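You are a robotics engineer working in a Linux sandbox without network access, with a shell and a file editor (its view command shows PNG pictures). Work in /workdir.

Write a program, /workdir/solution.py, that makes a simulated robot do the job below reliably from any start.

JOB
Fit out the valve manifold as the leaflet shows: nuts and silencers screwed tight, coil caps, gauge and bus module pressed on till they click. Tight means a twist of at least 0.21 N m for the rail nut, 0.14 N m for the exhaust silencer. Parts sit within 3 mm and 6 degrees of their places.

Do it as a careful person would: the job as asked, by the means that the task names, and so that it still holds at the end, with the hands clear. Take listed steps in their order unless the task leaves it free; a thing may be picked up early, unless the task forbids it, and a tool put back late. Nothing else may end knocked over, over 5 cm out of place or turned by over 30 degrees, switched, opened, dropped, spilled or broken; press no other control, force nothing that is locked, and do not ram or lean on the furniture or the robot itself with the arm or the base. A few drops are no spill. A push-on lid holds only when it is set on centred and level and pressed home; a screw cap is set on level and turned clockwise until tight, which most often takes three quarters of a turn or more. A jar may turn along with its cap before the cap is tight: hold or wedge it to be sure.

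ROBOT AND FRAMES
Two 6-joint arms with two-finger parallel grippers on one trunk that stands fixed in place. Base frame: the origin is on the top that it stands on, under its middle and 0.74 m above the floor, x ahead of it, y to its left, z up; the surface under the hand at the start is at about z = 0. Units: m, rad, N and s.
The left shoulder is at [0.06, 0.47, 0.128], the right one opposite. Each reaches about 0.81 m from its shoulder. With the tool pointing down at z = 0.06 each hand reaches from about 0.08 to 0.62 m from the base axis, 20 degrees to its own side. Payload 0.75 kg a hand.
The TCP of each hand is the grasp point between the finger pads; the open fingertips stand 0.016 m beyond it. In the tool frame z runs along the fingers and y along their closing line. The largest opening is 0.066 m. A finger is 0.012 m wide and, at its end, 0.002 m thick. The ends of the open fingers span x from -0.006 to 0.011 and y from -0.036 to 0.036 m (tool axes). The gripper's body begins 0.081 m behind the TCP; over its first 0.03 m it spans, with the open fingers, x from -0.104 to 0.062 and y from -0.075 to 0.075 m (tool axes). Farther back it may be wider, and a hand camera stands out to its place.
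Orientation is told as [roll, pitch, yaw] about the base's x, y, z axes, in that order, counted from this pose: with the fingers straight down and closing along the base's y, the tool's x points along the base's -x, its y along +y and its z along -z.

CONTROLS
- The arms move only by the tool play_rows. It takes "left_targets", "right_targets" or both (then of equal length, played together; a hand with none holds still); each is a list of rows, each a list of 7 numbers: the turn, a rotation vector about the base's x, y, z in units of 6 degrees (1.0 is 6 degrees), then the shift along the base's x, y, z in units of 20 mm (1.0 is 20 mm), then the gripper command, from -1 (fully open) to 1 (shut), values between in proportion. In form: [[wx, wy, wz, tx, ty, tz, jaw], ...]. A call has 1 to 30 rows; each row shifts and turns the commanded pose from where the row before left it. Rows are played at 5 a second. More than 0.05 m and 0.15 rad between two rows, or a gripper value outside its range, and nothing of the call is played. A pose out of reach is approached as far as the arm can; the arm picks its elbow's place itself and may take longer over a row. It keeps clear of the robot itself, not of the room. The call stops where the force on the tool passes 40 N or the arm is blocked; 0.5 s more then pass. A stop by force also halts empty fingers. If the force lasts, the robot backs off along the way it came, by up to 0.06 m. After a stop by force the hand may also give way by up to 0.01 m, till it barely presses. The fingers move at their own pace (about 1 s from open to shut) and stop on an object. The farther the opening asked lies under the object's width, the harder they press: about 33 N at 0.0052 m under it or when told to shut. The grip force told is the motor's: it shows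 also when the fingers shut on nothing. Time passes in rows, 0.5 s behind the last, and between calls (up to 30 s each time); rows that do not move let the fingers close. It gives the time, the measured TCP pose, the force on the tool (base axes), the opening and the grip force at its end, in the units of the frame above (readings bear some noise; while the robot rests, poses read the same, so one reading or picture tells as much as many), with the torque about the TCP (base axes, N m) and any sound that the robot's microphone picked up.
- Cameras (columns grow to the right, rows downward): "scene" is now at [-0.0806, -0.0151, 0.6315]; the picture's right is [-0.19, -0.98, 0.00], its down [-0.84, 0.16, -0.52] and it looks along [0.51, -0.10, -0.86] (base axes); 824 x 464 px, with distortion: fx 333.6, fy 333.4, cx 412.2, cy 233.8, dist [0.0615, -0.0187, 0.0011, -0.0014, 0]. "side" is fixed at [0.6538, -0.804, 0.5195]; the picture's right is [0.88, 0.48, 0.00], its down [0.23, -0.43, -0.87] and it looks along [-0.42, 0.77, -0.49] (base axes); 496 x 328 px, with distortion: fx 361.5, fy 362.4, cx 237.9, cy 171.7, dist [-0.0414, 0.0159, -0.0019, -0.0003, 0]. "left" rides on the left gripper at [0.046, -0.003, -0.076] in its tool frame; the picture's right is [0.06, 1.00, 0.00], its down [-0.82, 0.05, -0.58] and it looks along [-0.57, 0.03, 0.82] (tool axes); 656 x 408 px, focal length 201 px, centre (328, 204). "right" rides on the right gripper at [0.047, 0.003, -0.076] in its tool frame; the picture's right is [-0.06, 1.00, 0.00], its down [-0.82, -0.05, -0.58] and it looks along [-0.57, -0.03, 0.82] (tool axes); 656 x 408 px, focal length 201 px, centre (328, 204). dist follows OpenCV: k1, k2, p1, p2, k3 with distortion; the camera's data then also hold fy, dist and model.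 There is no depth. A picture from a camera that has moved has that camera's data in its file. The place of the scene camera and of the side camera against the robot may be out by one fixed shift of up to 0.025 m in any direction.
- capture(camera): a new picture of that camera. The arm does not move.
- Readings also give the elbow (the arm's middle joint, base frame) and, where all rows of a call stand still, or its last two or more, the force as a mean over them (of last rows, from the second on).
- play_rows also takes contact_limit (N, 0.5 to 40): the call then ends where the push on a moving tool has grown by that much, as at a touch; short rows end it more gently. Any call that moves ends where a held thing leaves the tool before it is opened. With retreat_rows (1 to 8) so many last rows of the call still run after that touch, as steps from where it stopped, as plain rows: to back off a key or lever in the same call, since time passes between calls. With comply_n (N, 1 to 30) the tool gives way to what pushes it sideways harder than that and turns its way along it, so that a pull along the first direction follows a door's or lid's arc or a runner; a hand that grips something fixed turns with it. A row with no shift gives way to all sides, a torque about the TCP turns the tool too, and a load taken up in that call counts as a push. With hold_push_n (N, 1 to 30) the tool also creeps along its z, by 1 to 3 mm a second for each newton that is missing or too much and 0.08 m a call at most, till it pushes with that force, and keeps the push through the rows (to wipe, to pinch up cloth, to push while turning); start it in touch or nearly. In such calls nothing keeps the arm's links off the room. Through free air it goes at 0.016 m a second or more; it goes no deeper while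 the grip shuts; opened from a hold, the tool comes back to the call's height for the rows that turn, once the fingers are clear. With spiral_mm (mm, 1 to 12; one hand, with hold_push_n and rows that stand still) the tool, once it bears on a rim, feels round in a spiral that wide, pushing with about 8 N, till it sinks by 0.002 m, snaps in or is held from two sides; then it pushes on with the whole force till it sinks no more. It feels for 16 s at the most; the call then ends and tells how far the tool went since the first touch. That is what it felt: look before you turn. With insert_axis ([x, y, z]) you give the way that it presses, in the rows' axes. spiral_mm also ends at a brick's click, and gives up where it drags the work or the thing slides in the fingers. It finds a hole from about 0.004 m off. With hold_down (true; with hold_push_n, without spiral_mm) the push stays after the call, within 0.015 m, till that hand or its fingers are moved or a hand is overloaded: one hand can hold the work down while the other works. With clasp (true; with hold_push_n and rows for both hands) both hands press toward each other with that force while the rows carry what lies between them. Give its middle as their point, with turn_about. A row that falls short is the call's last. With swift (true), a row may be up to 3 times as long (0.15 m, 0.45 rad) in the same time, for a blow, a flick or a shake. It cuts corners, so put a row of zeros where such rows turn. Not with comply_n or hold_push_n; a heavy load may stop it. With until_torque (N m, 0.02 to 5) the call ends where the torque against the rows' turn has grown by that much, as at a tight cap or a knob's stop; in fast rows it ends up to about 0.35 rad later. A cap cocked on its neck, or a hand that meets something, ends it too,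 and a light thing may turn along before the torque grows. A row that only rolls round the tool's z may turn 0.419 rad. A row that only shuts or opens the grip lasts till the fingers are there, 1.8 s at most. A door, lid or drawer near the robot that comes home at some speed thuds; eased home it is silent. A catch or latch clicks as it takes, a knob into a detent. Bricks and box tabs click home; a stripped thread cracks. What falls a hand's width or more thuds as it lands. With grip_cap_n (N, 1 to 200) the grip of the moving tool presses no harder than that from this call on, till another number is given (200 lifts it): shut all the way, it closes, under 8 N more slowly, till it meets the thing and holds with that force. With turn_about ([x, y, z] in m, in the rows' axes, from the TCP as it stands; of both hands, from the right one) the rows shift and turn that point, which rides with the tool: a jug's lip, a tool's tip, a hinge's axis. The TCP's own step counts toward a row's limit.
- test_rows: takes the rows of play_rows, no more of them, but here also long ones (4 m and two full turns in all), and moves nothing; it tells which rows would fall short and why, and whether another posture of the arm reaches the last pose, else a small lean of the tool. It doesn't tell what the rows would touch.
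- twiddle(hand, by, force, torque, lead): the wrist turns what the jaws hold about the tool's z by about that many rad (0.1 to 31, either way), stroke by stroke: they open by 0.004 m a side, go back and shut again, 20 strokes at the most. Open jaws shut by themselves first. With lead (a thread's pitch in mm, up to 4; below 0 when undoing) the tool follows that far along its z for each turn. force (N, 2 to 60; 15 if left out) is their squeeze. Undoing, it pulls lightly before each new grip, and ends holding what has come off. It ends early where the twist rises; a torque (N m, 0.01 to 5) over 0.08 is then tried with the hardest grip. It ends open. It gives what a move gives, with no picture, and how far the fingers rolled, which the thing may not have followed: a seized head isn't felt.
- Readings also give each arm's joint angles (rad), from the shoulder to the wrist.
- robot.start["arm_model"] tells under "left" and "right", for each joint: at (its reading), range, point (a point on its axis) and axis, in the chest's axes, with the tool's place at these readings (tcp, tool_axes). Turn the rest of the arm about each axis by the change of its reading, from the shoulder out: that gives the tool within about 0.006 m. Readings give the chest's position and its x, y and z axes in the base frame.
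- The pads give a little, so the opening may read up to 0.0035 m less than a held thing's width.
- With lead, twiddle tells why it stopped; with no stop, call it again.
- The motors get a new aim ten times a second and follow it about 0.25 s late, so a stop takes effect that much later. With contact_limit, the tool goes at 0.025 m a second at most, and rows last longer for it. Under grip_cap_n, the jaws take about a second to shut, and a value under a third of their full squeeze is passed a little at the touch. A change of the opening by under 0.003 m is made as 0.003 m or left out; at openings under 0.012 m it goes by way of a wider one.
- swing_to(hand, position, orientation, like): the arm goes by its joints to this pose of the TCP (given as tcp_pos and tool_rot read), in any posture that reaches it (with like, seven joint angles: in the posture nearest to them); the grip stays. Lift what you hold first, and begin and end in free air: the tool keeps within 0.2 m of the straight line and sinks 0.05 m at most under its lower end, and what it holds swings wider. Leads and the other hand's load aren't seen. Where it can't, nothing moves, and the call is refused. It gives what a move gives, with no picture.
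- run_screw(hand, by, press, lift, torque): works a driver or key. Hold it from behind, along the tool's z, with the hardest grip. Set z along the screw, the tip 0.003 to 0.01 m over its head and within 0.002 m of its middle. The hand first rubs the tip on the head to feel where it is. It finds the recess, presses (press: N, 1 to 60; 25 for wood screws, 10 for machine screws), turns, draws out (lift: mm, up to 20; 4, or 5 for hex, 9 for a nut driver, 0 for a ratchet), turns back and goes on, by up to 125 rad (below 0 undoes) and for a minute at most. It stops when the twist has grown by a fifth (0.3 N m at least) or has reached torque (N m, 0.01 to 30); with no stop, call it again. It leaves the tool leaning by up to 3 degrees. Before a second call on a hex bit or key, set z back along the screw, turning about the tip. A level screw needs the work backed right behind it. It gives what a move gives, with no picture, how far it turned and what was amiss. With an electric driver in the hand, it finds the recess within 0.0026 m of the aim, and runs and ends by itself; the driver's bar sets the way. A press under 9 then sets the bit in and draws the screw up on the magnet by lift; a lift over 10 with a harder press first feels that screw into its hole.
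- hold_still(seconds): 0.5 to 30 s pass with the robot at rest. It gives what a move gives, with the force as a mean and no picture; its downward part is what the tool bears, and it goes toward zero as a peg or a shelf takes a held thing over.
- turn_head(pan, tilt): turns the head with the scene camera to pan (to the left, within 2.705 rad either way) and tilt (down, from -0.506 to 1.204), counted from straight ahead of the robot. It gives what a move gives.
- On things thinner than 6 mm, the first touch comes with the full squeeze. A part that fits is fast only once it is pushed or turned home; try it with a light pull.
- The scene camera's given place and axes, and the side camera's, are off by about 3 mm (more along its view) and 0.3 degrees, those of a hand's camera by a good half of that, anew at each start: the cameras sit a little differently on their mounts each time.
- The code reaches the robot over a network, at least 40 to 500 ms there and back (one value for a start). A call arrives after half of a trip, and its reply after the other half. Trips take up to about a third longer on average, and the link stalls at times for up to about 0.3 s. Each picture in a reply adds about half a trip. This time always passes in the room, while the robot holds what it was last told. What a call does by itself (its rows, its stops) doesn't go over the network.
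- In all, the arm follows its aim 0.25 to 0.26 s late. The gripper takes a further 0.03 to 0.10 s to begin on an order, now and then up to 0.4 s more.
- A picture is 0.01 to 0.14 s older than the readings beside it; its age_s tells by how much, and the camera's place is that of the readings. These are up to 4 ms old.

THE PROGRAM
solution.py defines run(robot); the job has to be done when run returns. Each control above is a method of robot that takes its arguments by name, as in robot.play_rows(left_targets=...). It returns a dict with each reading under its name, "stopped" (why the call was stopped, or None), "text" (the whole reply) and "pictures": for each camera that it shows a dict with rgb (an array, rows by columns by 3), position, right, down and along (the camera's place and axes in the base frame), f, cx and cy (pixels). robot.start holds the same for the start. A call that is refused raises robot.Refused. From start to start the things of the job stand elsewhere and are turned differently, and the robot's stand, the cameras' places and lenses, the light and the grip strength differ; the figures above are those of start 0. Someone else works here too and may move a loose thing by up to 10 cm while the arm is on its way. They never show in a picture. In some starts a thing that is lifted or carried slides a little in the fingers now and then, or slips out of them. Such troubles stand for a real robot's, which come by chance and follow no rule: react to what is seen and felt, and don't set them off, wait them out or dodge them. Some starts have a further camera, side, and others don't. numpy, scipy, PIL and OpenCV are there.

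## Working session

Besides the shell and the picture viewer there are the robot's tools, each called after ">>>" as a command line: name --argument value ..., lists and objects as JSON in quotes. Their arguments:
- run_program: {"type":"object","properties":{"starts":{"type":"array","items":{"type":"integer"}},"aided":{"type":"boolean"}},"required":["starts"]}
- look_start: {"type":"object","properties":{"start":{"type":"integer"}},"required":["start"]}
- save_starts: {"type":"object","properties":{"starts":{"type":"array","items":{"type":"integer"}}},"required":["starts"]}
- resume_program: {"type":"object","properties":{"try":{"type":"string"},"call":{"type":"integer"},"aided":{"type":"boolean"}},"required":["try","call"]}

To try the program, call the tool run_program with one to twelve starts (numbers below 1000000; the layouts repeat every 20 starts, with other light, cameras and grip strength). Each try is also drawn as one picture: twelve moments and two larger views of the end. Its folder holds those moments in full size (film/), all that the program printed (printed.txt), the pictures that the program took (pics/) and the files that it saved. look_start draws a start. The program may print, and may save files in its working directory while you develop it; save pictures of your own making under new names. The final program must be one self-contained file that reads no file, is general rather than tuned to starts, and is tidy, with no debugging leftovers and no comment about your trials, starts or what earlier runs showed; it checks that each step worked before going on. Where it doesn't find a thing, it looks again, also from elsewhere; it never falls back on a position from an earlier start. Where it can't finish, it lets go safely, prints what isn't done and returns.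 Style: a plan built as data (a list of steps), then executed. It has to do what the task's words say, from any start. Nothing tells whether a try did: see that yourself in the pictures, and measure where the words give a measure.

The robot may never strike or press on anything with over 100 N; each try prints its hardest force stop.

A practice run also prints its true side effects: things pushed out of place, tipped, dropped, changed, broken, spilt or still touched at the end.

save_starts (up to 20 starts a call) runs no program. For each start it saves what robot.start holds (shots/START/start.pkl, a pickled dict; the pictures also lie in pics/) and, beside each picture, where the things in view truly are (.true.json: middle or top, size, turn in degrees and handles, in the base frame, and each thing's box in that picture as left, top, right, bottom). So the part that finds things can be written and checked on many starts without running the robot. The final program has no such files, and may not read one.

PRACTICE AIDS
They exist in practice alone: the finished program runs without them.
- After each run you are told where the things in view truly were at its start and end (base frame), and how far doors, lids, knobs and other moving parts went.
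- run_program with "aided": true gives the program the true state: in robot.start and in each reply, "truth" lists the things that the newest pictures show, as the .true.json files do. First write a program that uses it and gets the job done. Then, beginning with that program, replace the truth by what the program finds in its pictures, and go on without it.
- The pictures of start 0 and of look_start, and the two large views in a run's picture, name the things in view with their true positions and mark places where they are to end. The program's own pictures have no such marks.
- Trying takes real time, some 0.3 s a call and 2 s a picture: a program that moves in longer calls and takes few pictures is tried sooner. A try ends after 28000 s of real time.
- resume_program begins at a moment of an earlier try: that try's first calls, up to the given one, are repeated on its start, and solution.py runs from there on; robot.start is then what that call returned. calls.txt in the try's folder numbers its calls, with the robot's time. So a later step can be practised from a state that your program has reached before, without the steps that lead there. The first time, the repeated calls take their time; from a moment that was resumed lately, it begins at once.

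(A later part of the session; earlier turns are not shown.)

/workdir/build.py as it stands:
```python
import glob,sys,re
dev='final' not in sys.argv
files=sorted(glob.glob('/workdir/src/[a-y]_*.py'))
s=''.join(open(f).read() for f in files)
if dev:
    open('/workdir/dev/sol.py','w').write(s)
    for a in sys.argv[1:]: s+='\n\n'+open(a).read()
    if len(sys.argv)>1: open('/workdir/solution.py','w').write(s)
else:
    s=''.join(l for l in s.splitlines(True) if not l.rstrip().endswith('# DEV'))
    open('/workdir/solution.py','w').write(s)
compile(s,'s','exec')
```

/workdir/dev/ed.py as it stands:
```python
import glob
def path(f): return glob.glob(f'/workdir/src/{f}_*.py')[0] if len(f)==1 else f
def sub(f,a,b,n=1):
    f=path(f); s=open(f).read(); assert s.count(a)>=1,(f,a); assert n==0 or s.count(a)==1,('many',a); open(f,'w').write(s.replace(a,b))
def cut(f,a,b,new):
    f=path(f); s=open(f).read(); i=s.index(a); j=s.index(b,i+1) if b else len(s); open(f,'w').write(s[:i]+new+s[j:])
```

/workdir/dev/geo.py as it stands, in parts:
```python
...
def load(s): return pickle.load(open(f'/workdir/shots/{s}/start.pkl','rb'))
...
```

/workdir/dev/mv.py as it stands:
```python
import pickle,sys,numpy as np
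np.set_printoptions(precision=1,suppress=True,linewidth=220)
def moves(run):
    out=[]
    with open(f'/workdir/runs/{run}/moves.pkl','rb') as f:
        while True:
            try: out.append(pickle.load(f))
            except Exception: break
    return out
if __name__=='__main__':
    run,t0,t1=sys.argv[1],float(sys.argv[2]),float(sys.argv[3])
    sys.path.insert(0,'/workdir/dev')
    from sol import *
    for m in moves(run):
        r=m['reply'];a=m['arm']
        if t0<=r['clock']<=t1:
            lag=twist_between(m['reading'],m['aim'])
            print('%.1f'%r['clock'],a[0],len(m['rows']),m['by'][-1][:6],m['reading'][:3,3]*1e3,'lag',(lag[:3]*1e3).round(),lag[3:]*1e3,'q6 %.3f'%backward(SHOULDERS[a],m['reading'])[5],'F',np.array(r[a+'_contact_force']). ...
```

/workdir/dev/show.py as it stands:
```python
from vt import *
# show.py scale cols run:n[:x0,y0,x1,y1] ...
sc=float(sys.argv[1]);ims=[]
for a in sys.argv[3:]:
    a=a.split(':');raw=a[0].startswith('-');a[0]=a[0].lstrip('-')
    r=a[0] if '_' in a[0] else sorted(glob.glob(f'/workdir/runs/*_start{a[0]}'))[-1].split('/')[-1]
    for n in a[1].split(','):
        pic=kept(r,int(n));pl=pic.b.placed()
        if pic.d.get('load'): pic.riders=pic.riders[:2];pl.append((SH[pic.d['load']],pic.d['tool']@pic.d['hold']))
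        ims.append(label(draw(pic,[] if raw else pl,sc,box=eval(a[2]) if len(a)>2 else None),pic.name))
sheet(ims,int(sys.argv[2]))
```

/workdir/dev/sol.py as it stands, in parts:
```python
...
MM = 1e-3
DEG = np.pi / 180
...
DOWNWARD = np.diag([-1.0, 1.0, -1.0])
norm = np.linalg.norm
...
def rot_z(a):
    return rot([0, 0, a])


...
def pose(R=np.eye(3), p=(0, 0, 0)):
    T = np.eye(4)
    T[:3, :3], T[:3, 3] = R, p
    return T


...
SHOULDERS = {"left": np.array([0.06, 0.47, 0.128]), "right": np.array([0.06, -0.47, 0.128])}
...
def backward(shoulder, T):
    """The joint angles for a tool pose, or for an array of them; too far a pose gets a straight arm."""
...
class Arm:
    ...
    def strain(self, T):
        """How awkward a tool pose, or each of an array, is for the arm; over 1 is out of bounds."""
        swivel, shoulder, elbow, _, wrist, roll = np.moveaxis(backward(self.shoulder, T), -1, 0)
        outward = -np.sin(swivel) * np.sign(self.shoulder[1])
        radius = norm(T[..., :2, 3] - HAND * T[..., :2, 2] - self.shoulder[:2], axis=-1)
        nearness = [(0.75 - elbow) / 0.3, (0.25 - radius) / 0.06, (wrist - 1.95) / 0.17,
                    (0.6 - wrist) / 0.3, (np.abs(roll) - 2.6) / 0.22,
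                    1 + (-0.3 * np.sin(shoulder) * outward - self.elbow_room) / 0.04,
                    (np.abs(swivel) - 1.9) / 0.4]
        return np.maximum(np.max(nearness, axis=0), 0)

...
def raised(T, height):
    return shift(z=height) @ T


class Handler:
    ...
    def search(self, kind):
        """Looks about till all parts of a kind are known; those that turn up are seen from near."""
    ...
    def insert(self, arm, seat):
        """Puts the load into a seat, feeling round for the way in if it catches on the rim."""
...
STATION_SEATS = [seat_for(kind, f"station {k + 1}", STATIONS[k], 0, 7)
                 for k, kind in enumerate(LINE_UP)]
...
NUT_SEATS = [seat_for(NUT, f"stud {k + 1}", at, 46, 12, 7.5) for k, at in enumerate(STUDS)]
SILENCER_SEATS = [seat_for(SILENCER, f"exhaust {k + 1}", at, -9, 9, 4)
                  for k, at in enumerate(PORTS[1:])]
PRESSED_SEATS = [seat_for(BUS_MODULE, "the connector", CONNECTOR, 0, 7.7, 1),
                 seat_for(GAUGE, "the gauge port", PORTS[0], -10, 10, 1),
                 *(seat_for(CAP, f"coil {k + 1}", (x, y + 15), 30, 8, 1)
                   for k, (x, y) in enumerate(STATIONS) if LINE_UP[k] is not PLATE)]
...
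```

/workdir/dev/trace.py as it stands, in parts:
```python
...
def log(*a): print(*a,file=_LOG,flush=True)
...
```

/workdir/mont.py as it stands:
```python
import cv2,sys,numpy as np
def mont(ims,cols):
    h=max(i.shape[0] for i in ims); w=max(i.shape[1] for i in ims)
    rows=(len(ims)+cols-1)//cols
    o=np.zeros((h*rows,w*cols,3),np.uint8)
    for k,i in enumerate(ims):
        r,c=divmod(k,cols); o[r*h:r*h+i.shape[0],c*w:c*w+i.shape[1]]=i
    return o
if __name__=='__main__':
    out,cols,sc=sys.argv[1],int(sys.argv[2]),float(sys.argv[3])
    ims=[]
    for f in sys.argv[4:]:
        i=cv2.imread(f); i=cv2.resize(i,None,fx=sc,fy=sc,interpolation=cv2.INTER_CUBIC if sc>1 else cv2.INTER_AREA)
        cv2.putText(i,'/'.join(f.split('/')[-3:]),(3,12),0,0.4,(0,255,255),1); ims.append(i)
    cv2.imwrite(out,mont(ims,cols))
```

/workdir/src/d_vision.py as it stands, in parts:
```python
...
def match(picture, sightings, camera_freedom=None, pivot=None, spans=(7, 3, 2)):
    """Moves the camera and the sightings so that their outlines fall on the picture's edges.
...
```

```bash
cd /workdir && cat > dev/t41.py <<'E'
import re,glob,sys,numpy as np
np.set_printoptions(precision=1,suppress=True,linewidth=200)
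from collections import defaultdict
D=defaultdict(list);C=defaultdict(list)
def vec(l): m=re.search(r'r\[(.*?)\] t\[(.*?)\]',l);return np.array(m[1].split()+m[2].split(),float)
for d in sorted(glob.glob('runs/%s_*'%sys.argv[1])):
    for l in open(d+'/log.txt'):
        if l.startswith('====='): step=l.split()[1]
        if l.startswith('   down'): dn=vec(l)
        m=re.match(r'  lowered (.*) (True|False)',l)
        if m:
            t=re.search(r'\[([\d.]+), [\d.]+\]\)',l)
            D[m[1]].append((dn[5],vec(l)[5],float(t[1])*1e3 if t else -1,m[2][0]))
        m=re.match(r'  confirm (.*?) ?\d? (True|False)',l)
        if m: C[m[1],step=='inspect'].append(vec(l)[[0,1,3,4,5]])
for k,v in D.items():
    print(k)
    for t in sorted({x[2] for x in v}): print('  ',t,' '.join('%.1f/%.1f%s'%(x[0],x[1],'' if x[3]=='T' else '*') for x in sorted(v) if x[2]==t))
for k,v in C.items(): v=np.array(v);print(k,len(v),'med',np.median(v,0),'sd',v.std(0),'z',v[:,4].min(),v[:,4].max())
E
python dev/t41.py 020; grep -c CAPTURE runs/020*/log.txt
```

```text
blue valve
   28.0 -1.7/-1.2 -1.4/-1.4 -1.4/-1.4 -1.4/-1.1 -1.0/-1.0 -0.9/-1.1 -0.9/-0.8 -0.8/-1.1 -0.8/-0.9 -0.8/-0.8 -0.8/-0.6 -0.6/-0.8 -0.6/-0.6 -0.6/-0.6 -0.6/-0.5 -0.6/-0.5 -0.5/-0.7 -0.5/-0.5 -0.4/-0.7 -0.4/-0.2 -0.3/-0.6 0.2/0.0 3.7/-0.7
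   29.0 0.2/0.2
   32.0 3.7/3.5*
   33.0 3.7/3.9* 3.9/3.9*
   39.0 11.2/11.3*
green valve
   28.0 -1.6/-1.5 -1.5/-1.4 -1.4/-1.6 -1.4/-1.1 -1.2/-1.6 -1.2/-0.9 -1.1/-1.1 -1.1/-1.0 -0.9/-0.8 -0.9/-0.8 -0.8/-1.1 -0.6/-0.7 -0.6/-0.6 -0.5/-0.5 -0.5/-0.3 0.6/0.6
   36.0 7.3/7.3*
blanking plate
   28.0 -1.2/-1.2 -1.2/-0.9 -1.0/-1.1 -0.9/-0.8 -0.7/-0.7 -0.4/-0.4 0.3/2.4* 0.4/0.3 0.5/0.5
clamp rail
   62.0 -0.6/-0.5 -0.5/-0.2 -0.4/-0.5 -0.1/-0.1 0.2/0.4 22.3/-0.9 22.4/-1.2* 23.5/-0.1 23.9/-0.9
   72.0 9.9/9.9*
   84.0 21.4/21.4*
   86.0 22.3/22.6* 22.4/22.6* 22.6/22.7* 23.5/23.5* 23.9/23.2* 26.4/25.9*
rail nut
   77.0 11.9/11.8*
   78.0 9.5/9.0* 11.4/10.1*
   81.0 7.5/7.8 7.8/8.2 7.9/7.9 8.0/8.0 8.0/8.7 8.1/8.1 8.1/8.2 8.1/8.2 8.2/8.1 8.2/8.3 8.2/8.4 8.3/8.2 8.3/8.4 8.4/8.2 8.4/8.4 8.4/8.6 9.5/6.6 11.4/7.9
   82.0 8.7/8.5
   84.0 10.3/10.1* 11.6/11.7*
   88.0 14.6/14.6*
exhaust silencer
   23.0 3.2/3.0 3.3/3.2 3.3/3.4 3.4/3.4 3.5/3.3 3.5/3.4 3.7/3.4 3.7/3.8 3.8/3.9 4.6/4.6 9.2/4.4
   27.0 9.2/9.3* 9.2/9.4*
   32.0 12.6/12.5*
bus module
   -1 1.9/1.8* 2.5/2.5 2.9/2.9 3.1/3.0* 4.7/4.7* 4.9/4.7* 5.1/5.0* 7.3/7.4* 7.5/7.5*
gauge
   -1 2.0/2.0 2.3/2.4 2.5/2.5 2.5/2.5 3.0/2.5 3.0/2.9 3.0/3.1* 3.0/3.1* 3.1/3.1* 3.1/3.1* 3.1/3.1* 3.2/2.4 3.2/2.8 3.2/3.2* 3.2/3.2* 3.2/3.2* 3.2/3.3* 3.2/3.3* 3.3/2.8 3.3/2.8 3.3/3.4* 3.3/3.4* 3.4/2.5 3.4/3.4* 3.6/3.6* 9.7/9.4* 9.7/9.7* 10.2/10.2* 11.1/10.7* 11.2/11.2* 11.4/3.6* 11.4/11.4*
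coil cap
   58.0 -0.6/-9.1* -0.2/-4.4* 0.7/-4.2*
   59.0 -1.1/-5.0* -0.9/-0.9 -0.8/-4.3* -0.7/-8.3* -0.6/-4.4* -0.6/2.4* -0.5/-3.8* -0.4/-4.1* -0.4/-2.9* -0.3/-3.5* -0.3/-3.5* -0.3/-2.5* -0.2/-3.4* -0.2/-2.5* -0.1/-0.1 0.1/0.2 0.2/0.1 0.3/0.1 0.3/0.4 0.4/-0.7* 0.5/0.8 0.6/0.5 4.9/-5.0* 5.1/-0.7* 5.4/-1.3 5.7/-4.1* 6.5/1.1 6.8/8.6* 7.6/-3.8* 8.5/2.8
   60.0 0.1/-1.5* 0.7/-2.5* 0.9/-3.0*
   61.0 1.0/0.9 5.1/0.9
   62.0 1.0/-2.4*
   65.0 4.1/4.7* 4.2/5.4* 4.2/5.7* 4.8/5.0* 4.9/5.0* 4.9/5.1* 5.0/4.9* 5.1/5.1* 5.1/5.3* 5.4/5.3* 5.7/5.4* 6.5/6.7* 7.6/6.7* 8.5/9.7*
   66.0 5.4/5.4* 5.5/5.4*
   69.0 9.2/9.2*
   83.0 14.0/14.3* 14.0/14.3* 22.6/18.5* 22.6/18.8* 23.2/23.3* 23.3/23.6* 23.3/23.8* 23.3/23.8* 23.3/24.3* 23.4/23.4* 23.4/23.5* 23.7/23.8* 23.7/24.3* 23.7/25.6* 23.8/23.8* 23.8/24.0* 23.9/24.1* 23.9/24.2* 24.0/20.8* 24.0/23.9* 24.1/17.0* 24.1/17.4* 24.1/20.3* 24.1/22.8* 24.1/23.5* 24.1/24.0* 24.1/24.1* 24.1/24.2* 24.1/24.2* 24.4/23.0* 24.4/23.1* 24.4/23.4* 24.4/23.6* 24.6/24.6* 24.6/25.7*
('station', False) 48 med [ 0.2 -0.1  0.2  0.1 -1.5] sd [0.6 0.7 0.6 0.6 1. ] z -3.2 1.8
('station', True) 48 med [ 0.2  0.   0.2  0.1 -1.4] sd [0.7 0.6 0.7 0.6 0.8] z -2.6 1.7
('the studs', False) 8 med [ 0.1  0.1  0.6  0.  -0.9] sd [0.3 0.4 0.6 0.3 0.9] z -1.6 1.5
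('stud', False) 19 med [ 0.2 -0.1 -0.6 -0.2  8.4] sd [0.6 0.8 0.8 0.2 0.9] z 7.6 10.2
('exhaust', False) 11 med [ 0.2  0.  -0.3  0.5  2.5] sd [0.6 0.6 0.4 0.3 1.1] z 0.3 4.1
('the connector', False) 5 med [ 0.   0.5 -1.3 -0.2  0.3] sd [0.4 0.4 0.4 0.2 0.7] z -0.6 1.5
('the gauge port', False) 12 med [-0.4 -0.8  1.4  0.2  3.7] sd [1.2 0.7 0.7 0.7 2.4] z -4.6 4.4
('coil', False) 21 med [-0.2  0.2 -0.3  0.1 -1.9] sd [2.4 1.7 1.3 1.3 2.1] z -6.0 4.0
('stud', True) 6 med [-0.2 -0.1 -0.1 -0.2  0.2] sd [0.3 0.3 0.2 0.1 0.4] z -0.1 0.9
('the connector', True) 3 med [ 0.9  0.9 -0.8 -1.   1.1] sd [1.3 1.2 0.6 0.  0.2] z 0.9 1.5
('coil', True) 15 med [-0.5  0.8  0.5 -0.4 -1.4] sd [2.2 1.3 0.9 0.8 2.1] z -4.6 2.4
('the gauge port', True) 3 med [-1.  -0.2  0.  -1.1  2.7] sd [0.1 0.7 0.1 0.1 0.4] z 1.9 2.9
('exhaust', True) 6 med [ 0.8 -0.6  0.6  0.5 -0.1] sd [0.1 0.2 0.2 0.1 0.9] z -2.6 0.0
runs/020_start20/log.txt:0
runs/020_start21/log.txt:0
runs/020_start22/log.txt:0
runs/020_start23/log.txt:0
runs/020_start24/log.txt:0
runs/020_start26/log.txt:0
runs/020_start28/log.txt:0
runs/020_start51/log.txt:0
```

```bash
cd /workdir && cat dev/t15.py; cat dev/ev2.py; ls shots | tr '\n' ' '
```

```text
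from vt import *
sol.off=lambda *a:'';sol.truth_near=lambda *a:''
for s in range(20):
    R=type('R',(),{});R.start=pickle.load(open(f'../shots/{s}/start.pkl','rb'))
    M,L=pickle.load(open(f'ml{s}.pkl','rb'))
    tr=json.load(open(f'../shots/{s}/pics/000_scene.true.json'))['things']
    arms=[Arm(R,h) for h in SHOULDERS];arms[0].elbow_room=M[1,3]+.17;arms[1].elbow_room=.17-M[1,3];b=Bench(arms,M,L);b.parts=[Part(KIND[t['name']],tpose(t)) for t in tr if t['name'] in KIND]
    out=f'{s}';t0=time.time()
    for seat in STATION_SEATS+[RAIL_SEAT]+NUT_SEATS+SILENCER_SEATS+PRESSED_SEATS[2:]:
        ps=[Planner(b,p) for p in b.loose(seat.kind)]
        if not ps: out+=' ?';continue
        pl=min(ps,key=lambda pl:(g:=pl.grasp(pl.part.pose,[seat])) and g.cost or 99)
        gr=pl.first_move(seat)
        out+=' X' if not gr else ' %s%.1f%s'%(gr.arm.name[0],gr.cost,'*'*(gr.seat.name!=seat.name))
        pl.part.pose=b.goal(seat);pl.part.fitted=True
    print(out,'%.0fs'%(time.time()-t0),flush=True)
# surveys of the first scene picture of each run
from vt import *
from multiprocessing import Pool
sol.log=lambda *a:0
def one(run):
    pic=kept(run,11);b=pic.b;b.parts=[];b.leaflet=inverse(b.manifold)@find_leaflet(pic,b.manifold);b.survey(pic);tr=pic.d['truth'];out=[]
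    for t in tr:
        if not any(p.kind.name==t['name'] and norm((p.middle-t['centre'])[:2])<.018 for p in b.parts): out.append('-'+t['name'])
    for p in b.parts:
        if p.kind not in(GAUGE,BUS_MODULE) and not any(p.kind.name==t['name'] and norm((p.middle-t['centre'])[:2])<.018 for t in tr): out.append('+'+p.kind.name+str((p.middle[:2]*1e3).round()))
    out+=['-'+k.name for k in(GAUGE,BUS_MODULE) if b.missing(k)]
    return run,out,[((p.middle[:2]*1e3).round(),round(lean(p.pose)/DEG)) for p in b.loose(GAUGE)]
if __name__=='__main__':
  with Pool(2) as P:
    for r in P.map(one,[r.split('/')[-1] for a in sys.argv[1:] or ['019','020'] for r in sorted(glob.glob(f'/workdir/runs/{a}_*'))]): print(*r)
0 1 10 11 12 13 14 15 16 17 18 19 2 3 4 5 6 7 8 9 
```

```bash
cd /workdir/dev && export OMP_NUM_THREADS=1 && cat > t42.py <<'E'
from vt import *
for s in range(20):
    M,L=pickle.load(open(f'ml{s}.pkl','rb'))
    out=[]
    for seat in NUT_SEATS+SILENCER_SEATS+PRESSED_SEATS+STATION_SEATS:
        lv=seat.kind.grips[0][0][2]+8
        T=raised(M@seat.place,lv*MM)@pose(rot_z(90*DEG)@DOWNWARD)
        out.append(max(backward(sh,T)[2] for sh in SHOULDERS.values()))
    print(s,(M[:2,3]*1e3).round(),np.array(out))
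E
python t42.py; cat > t43.py <<'E'
from vt import *
from mv import moves
R=[]
for d in sorted(glob.glob('../runs/020_*')):
    for m in moves(d.split('/')[-1]):
        a=m['arm'];r=m['reply'];q=backward(SHOULDERS[a],m['reading'])
        R.append((q[2],norm(r[a+'_contact_force']),'passed its limit' in r['text'],len(m['rows']),d[-2:],m['by'][-2:],r['clock']))
e=np.array([r[0] for r in R]);f=np.array([r[1] for r in R]);s=np.array([r[2] for r in R])
for lo in np.arange(.4,1.5,.1):
    k=(e>=lo)&(e<lo+.1)
    if k.any(): print('%.1f'%lo,k.sum(),np.percentile(f[k],[50,90,100]).round(),s[k].sum())
for r in R:
    if r[2]: print(r)
E
python t43.py
```

```text
0 [342. -98.] [1.17 1.95 1.53 1.74 0.76 1.25 1.03 1.23 1.4  1.67 1.78 1.13 1.32 1.48 1.63 1.75 1.86]
1 [339.  -7.] [1.61 1.66 1.13 1.44 1.34 0.9  1.4  1.23 1.02 1.3  1.46 1.48 1.32 1.13 1.21 1.39 1.54]
2 [287. -44.] [1.58 1.92 1.5  1.75 1.35 1.17 1.37 1.18 1.29 1.61 1.75 1.44 1.26 1.37 1.54 1.68 1.82]
3 [281.  -3.] [1.76 1.79 1.33 1.62 1.55 1.17 1.57 1.42 1.24 1.45 1.6  1.64 1.49 1.32 1.35 1.52 1.67]
4 [348.  -3.] [1.6  1.63 1.07 1.39 1.33 0.88 1.39 1.22 1.01 1.25 1.41 1.47 1.31 1.12 1.16 1.34 1.5 ]
5 [292.  91.] [2.05 1.35 1.28 1.13 1.85 1.59 1.9  1.78 1.65 1.35 1.16 1.97 1.85 1.73 1.58 1.43 1.24]
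6 [350.  45.] [1.77 1.42 0.69 1.16 1.51 1.18 1.58 1.44 1.28 0.94 1.16 1.66 1.53 1.37 1.2  1.06 1.26]
7 [337. -10.] [1.6  1.68 1.16 1.47 1.33 0.88 1.39 1.22 1.01 1.33 1.48 1.47 1.31 1.11 1.24 1.41 1.56]
8 [ 348. -110.] [1.08 1.97 1.55 1.76 0.8  1.29 1.08 1.27 1.43 1.69 1.8  1.18 1.36 1.52 1.65 1.78 1.88]
9 [329. 108.] [2.01 1.15 1.23 0.84 1.79 1.53 1.85 1.74 1.62 1.33 1.14 1.93 1.82 1.7  1.56 1.41 1.23]
10 [297.  -1.] [1.74 1.75 1.26 1.56 1.51 1.13 1.54 1.39 1.21 1.4  1.55 1.62 1.46 1.29 1.3  1.47 1.63]
11 [343. -92.] [1.2  1.93 1.51 1.72 0.81 1.22 0.98 1.2  1.37 1.65 1.76 1.09 1.29 1.46 1.6  1.73 1.84]
12 [289.   9.] [1.79 1.72 1.23 1.54 1.58 1.22 1.61 1.46 1.29 1.37 1.53 1.68 1.53 1.37 1.26 1.44 1.6 ]
13 [281.   5.] [1.79 1.75 1.28 1.58 1.59 1.22 1.61 1.46 1.28 1.41 1.56 1.68 1.53 1.36 1.31 1.48 1.63]
14 [341.   3.] [1.64 1.62 1.07 1.4  1.37 0.96 1.43 1.27 1.08 1.24 1.41 1.52 1.36 1.18 1.15 1.33 1.49]
15 [ 342. -108.] [1.11 1.98 1.57 1.77 0.82 1.31 1.1  1.29 1.45 1.71 1.82 1.2  1.38 1.53 1.67 1.79 1.9 ]
16 [233.  44.] [2.01 1.68 1.21 1.54 1.85 1.54 1.86 1.72 1.58 1.31 1.49 1.92 1.79 1.64 1.48 1.38 1.55]
17 [294. -61.] [1.49 1.96 1.55 1.79 1.24 1.24 1.26 1.18 1.36 1.67 1.79 1.34 1.26 1.44 1.6  1.74 1.86]
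18 [349.   6.] [1.63 1.59 1.01 1.35 1.36 0.94 1.42 1.26 1.07 1.2  1.37 1.51 1.35 1.17 1.1  1.29 1.45]
19 [241.  -7.] [1.82 1.87 1.46 1.74 1.64 1.27 1.64 1.49 1.31 1.55 1.7  1.7  1.55 1.38 1.45 1.62 1.76]
0.4 77 [30. 35. 39.] 0
0.5 245 [23. 36. 40.] 7
0.6 202 [22. 35. 39.] 4
0.7 489 [21. 34. 39.] 1
0.8 273 [14. 30. 39.] 0
0.9 199 [ 9. 26. 32.] 0
1.0 458 [ 9. 24. 29.] 0
1.1 909 [ 9. 22. 37.] 0
1.2 367 [ 8. 21. 29.] 0
1.3 391 [ 8. 19. 24.] 0
1.4 511 [ 7. 18. 30.] 0
(np.float64(0.548109878568383), np.float64(31.253319823660334), True, 2, '22', ['insert', 'play'], 307.2)
(np.float64(0.5512142306219551), np.float64(4.777028364998475), True, 29, '24', ['follow', 'play'], 314.0)
(np.float64(0.5984887737846845), np.float64(8.92524509467387), True, 12, '24', ['follow', 'play'], 316.6)
(np.float64(0.6459368554215423), np.float64(28.984306098300852), True, 0, '24', ['travel', 'follow'], 351.8)
(np.float64(0.5623260298891924), np.float64(27.883686987197372), True, 0, '26', ['move', 'follow'], 614.7)
(np.float64(0.5658643785112368), np.float64(32.03825837963106), True, 2, '26', ['follow', 'play'], 631.0)
(np.float64(0.5583587213173), np.float64(34.68068626771967), True, 15, '26', ['follow', 'play'], 1317.2)
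(np.float64(0.6677688047329036), np.float64(3.6905284174491872), True, 2, '26', ['follow', 'play'], 1419.7)
(np.float64(0.652176634938097), np.float64(29.240212037534885), True, 2, '26', ['follow', 'play'], 1449.5)
(np.float64(0.7775627188626595), np.float64(24.81713117989265), True, 2, '26', ['follow', 'play'], 1534.6)
(np.float64(0.5495478484552697), np.float64(36.26099833154073), True, 26, '28', ['follow', 'play'], 817.8)
(np.float64(0.6060842473598621), np.float64(16.535416535424805), True, 2, '51', ['follow', 'play'], 212.1)
```

```bash
cd /workdir/dev && export OMP_NUM_THREADS=1 && cat > /tmp/e.py <<'E'
import sys;sys.path.insert(0,'/workdir/dev')
from ed import *
sub('e','(0.75 - elbow) / 0.3','(1.15 - elbow) / 0.3')
E
python /tmp/e.py; cd .. && python build.py && cd dev && time python t15.py
```

```text
0 l1.4 r1.2 l3.3 l2.7* r1.0 l1.0* r6.6 l0.0 l0.8* r0.0 r0.1 r0.3 r0.3 r1.0 r1.5 r2.5 5s
1 l0.8 l1.0 l1.1 l1.3 l2.1 l1.5* l4.0 l2.8 r3.2 r0.1 r0.6 r3.2 r2.1 r1.1 r0.1 r1.3 4s
2 l0.7 l0.9 l1.3 l1.6 l2.6 l1.0* r0.2 l0.0 r0.1 r0.0 r2.2 l0.9 r0.3 r0.3 r0.1 r0.6 3s
3 l0.8 l1.2 l0.9 l1.0 l2.0 l2.2 l0.5 l0.1 r2.0 r0.1 r0.5 r2.4 r1.7 r0.4 r1.4 r2.0 3s
4 l0.8 l0.9 l0.9 l1.5 l2.2 l1.8* r2.6 l0.0 l3.1 r0.1 r1.5 l0.6 r2.4 r1.4 r0.1 r0.5 3s
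5 l0.8 l0.9 l1.0 l1.6 l0.6 l1.8 l1.8 l0.0 l0.4 l0.1 r0.1 l3.8 r0.4* r3.2 r1.3 r0.4 2s
6 l0.7 l1.3 l1.0 l1.6 l2.0 l1.8 r5.5 l0.0 l2.6 r0.9 r0.1 l1.1 l1.4 r3.2 r0.7 r0.7 3s
7 l0.9 l1.1 l1.3 l1.6 l2.2 l1.8* l1.7 l0.0 l3.1 r0.0 r0.8 r3.2 r2.1 r1.0 r0.2 r1.6 3s
8 l1.4 r1.1 r1.7 l1.3* l2.9* l1.1* r3.3 l0.1 r10.2 r0.0 r0.7 r0.2 r0.3 r0.3 r2.2 r4.0 8s
9 l0.9 l0.9 l1.1 l1.1 l0.5 l2.0 r3.1 l0.0 l0.5 l0.0 r0.5 l0.7 l1.0 l2.5 l2.4 r1.4 2s
10 l0.7 l0.9 l0.9 l0.9 l1.9 l2.4 l0.7 l0.1 l2.8 r0.0 r0.1 r2.9 r2.0 r0.7 r0.8 r5.0 4s
11 l1.4 r0.9 r1.8 l1.1* l0.9* l1.2* r0.3 l0.0 l0.8* r0.0 r0.9 r0.6 r0.4 r0.5 r0.6 r1.4 6s
12 l0.7 l1.0 l0.9 l1.2 l1.5 l2.3 l1.6 l0.1 l2.8 r0.1 r0.7 l2.2 r2.0 r1.0 r0.1 r0.5 3s
13 l0.9 l0.8 r1.3 l2.0 l1.9 l1.6* r0.6 l0.2 l2.7 r0.1 r1.1 r2.9 r1.9 r0.6 r0.1 r2.0 5s
14 l0.8 l1.0 l1.2 l1.2 l1.9* l3.4 l1.8 l0.0 l3.0 r0.1 r0.1 r3.3 r2.5 r1.4 r0.5 r0.7 3s
15 l1.4 l3.0 l0.9* l1.1* l2.3* l4.0* r1.1 l0.1 l1.6* r0.0 r0.1 r0.2 r0.3 r0.3 r0.3 r2.1 6s
16 l0.7 l1.2 l0.8 l0.9 l2.5 l1.9 r1.4 l0.5 l1.4 r0.1 r1.6 l0.1 l1.2 r1.6 r0.2 r0.5 2s
17 l0.8 l1.1 l1.5 r1.4 l1.0* l4.0 l1.2 l0.1 l0.7* r0.0 r0.0 r0.8 r0.3 r0.9 r1.8 r3.4 5s
18 l0.7 l1.1 l0.9 l2.7 l1.8 l3.5 r2.8 l0.0 l3.0 r0.4 r1.9 l0.1 r3.0 r1.8 r0.7 r3.8 3s
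19 l0.8 l0.8 l0.9 l1.1 l1.8 l3.8 l0.2 l0.0 r1.3 r0.4 r1.3 r1.9 r0.9 r0.7 r1.6 r1.8 3s
real	1m17.533s
user	1m16.739s
sys	0m0.214s
```

```bash
cd /workdir && grep -ho "heard: [a-z, ]*" runs/0{09,10,11,16,19,20}*/log.txt 2>/dev/null | sed 's/ stopped.*//' | sort | uniq -c; grep -h -B3 "left the tool" runs/0{16,19,20}*/log.txt | cut -c1-200; cat runs/020_start51/printed.txt | tail -5 | cut -c1-300; ls runs/020_start51
```

```text
     14 heard: pop
     55 heard: snap
619.2 r n4 [ 434.4 -162.    23.8] F [-5. -3.  3.] Mz -0.06 op 25.2/0
  pick miss [-0.3  0.5  0.8] cost 5.6
620.6 r n1 [ 434.9 -162.    23.9] F [5. 4. 6.] Mz -0.03 op 18.4/28
622.6 r n13 [ 435.9 -163.4   76.6] F [-1. -1. -1.] Mz 0.00 op 0.0/22 stopped in row 2 (right hand): the held thing left the tool; the commanded pose is now the measured one
--
456.1 r n4 [443.7 -31.5  27.4] F [-18. -22.  -3.] Mz -0.04 op 30.0/0
  pick miss [1.1 2.1 6.3] cost 2.0
457.2 r n1 [443.4 -32.   28.1] F [-22. -25.  -1.] Mz -0.06 op 17.3/31
459.5 r n14 [442.8 -32.5  93.6] F [14. 16.  6.] Mz 0.01 op 0.0/24 stopped in row 4 (right hand): the held thing left the tool; the commanded pose is now the measured one
--
803.3 r n0 [389.3 -63.8  36.4] F [4. 3. 5.] Mz -0.05 op 38.2/0
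  pick miss [-0.5 -0.4 -0.8] cost 0.0
804.3 r n1 [389.3 -63.7  35.7] F [4. 5. 8.] Mz -0.01 op 20.7/33
806.6 r n16 [388.1 -65.3 145.6] F [-6. -8. -4.] Mz 0.03 op 0.0/24 stopped in row 6 (right hand): the held thing left the tool; the commanded pose is now the measured one
--
383.5 r n0 [161.  -50.9  23.6] F [0. 3. 6.] Mz -0.01 op 65.9/0
  pick miss [-0.1 -0.4 -1.2] cost 0.9
385.1 r n1 [160.7 -51.5  22.7] F [1. 4. 7.] Mz 0.03 op 51.4/33
387.9 r n19 [206.3 -77.9 134.8] F [2. 2. 1.] Mz 0.01 op 0.0/17 stopped in row 8 (right hand): the held thing left the tool; the commanded pose is now the measured one
set on blue valve (station 6): the blue valve slipped out of the fingers
The manifold is fitted out.
calls.txt
film
film.png
k
log.txt
moves.pkl
pics
printed.txt
solution.py
```

```bash
cd /workdir/dev && export OMP_NUM_THREADS=1 && time python ev2.py; cat ev1.py
```

```text
019_start65 [] [(array([ 243., -343.]), 0)]
020_start20 [] [(array([ 545., -325.]), 0)]
020_start21 [] [(array([ 485., -304.]), 0)]
020_start22 ['-coil cap'] [(array([ 390., -227.]), 90)]
020_start23 [] [(array([ 453., -132.]), 0)]
020_start24 [] [(array([ 343., -261.]), 90)]
020_start26 ['-coil cap'] [(array([ 343., -267.]), 90)]
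020_start28 [] [(array([ 546., -427.]), 0)]
020_start51 [] [(array([ 349., -276.]), 51)]
# near recognition of loose upright parts: true score vs fallen score
from vt import *
from multiprocessing import Pool
import os
def cases(f):
    d=pickle.load(open(f,'rb'));out=[]
    if 'tool' not in d or d['load']: return out
    pic=kept(f);b=pic.b;eye=pic.pose[:3,3]
    tr=[(t['name'],tpose(t)) for t in d['truth'] or [] if t['tilt']<3 and t['foot_top_z'][0]<.003]+[(p.kind.name,p.pose) for p in b.loose() if p.kind in(GAUGE,BUS_MODULE) and lean(p.pose)<.1 and abs(p.pose[2,3])<.005]
    for name,T in tr:
        k=KIND[name];T=T.copy();T[2,3]=b.manifold[2,3]
        if norm(T[:3,3]-eye)<.24 and exposure(pic,k.shape,T,others(pic,T))>.62: out.append((f,name,T))
    return out
def others(pic,T): return [x for i,x in enumerate(pic.b.placed()) if i<4 or norm((apply(x[1],x[0].middle)-T[:3,3])[:2])>.022]
def one(c):
    f,name,T=c;pic=kept(f);k=KIND[name];o=others(pic,T)
    u=identify(pic,k,T,o,False);v=identify(pic,k,T,o,True)
    return name,u[0],v[0],norm((u[1]-T)[:2,3]),pic.name,u[1],v[1]
if __name__=='__main__':
  with Pool(2) as P:
    if not os.path.exists('near.pkl'):
        C=sum(P.map(cases,sorted(glob.glob('/workdir/runs/02[0]_*/k/*.pkl'))),[]);S=[]
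        for k in KIND: c=[x for x in C if x[1]==k];S+=[c[i] for i in np.unique(np.linspace(0,len(c)-1,32).astype(int)) if c]
        pickle.dump(S,open('near.pkl','wb'))
    R=P.map(one,[c for c in pickle.load(open('near.pkl','rb')) if len(sys.argv)<2 or any(a in c[1] for a in sys.argv[1:])])
  pickle.dump(R,open('nearR.pkl','wb'))
  for k in KIND:
    r=[x for x in R if x[0]==k];a=np.array([x[1:4] for x in r])
    if r: print(k[-8:],len(r),'up',np.percentile(a[:,0],[0,10,50]),'margin',np.percentile(a[:,0]-a[:,1],[0,10,50]),'worst',[x[4] for x in sorted(r,key=lambda x:x[1])[:3]])
real	0m50.427s
user	1m25.175s
sys	0m0.336s
```

```bash
cd /workdir/dev && export OMP_NUM_THREADS=1 && python show.py 3 2 -22:11:380,90,640,260 -24:11:380,90,640,260 -26:11:380,90,640,260 -51:11:380,90,640,260
```

```text
(no output)
```

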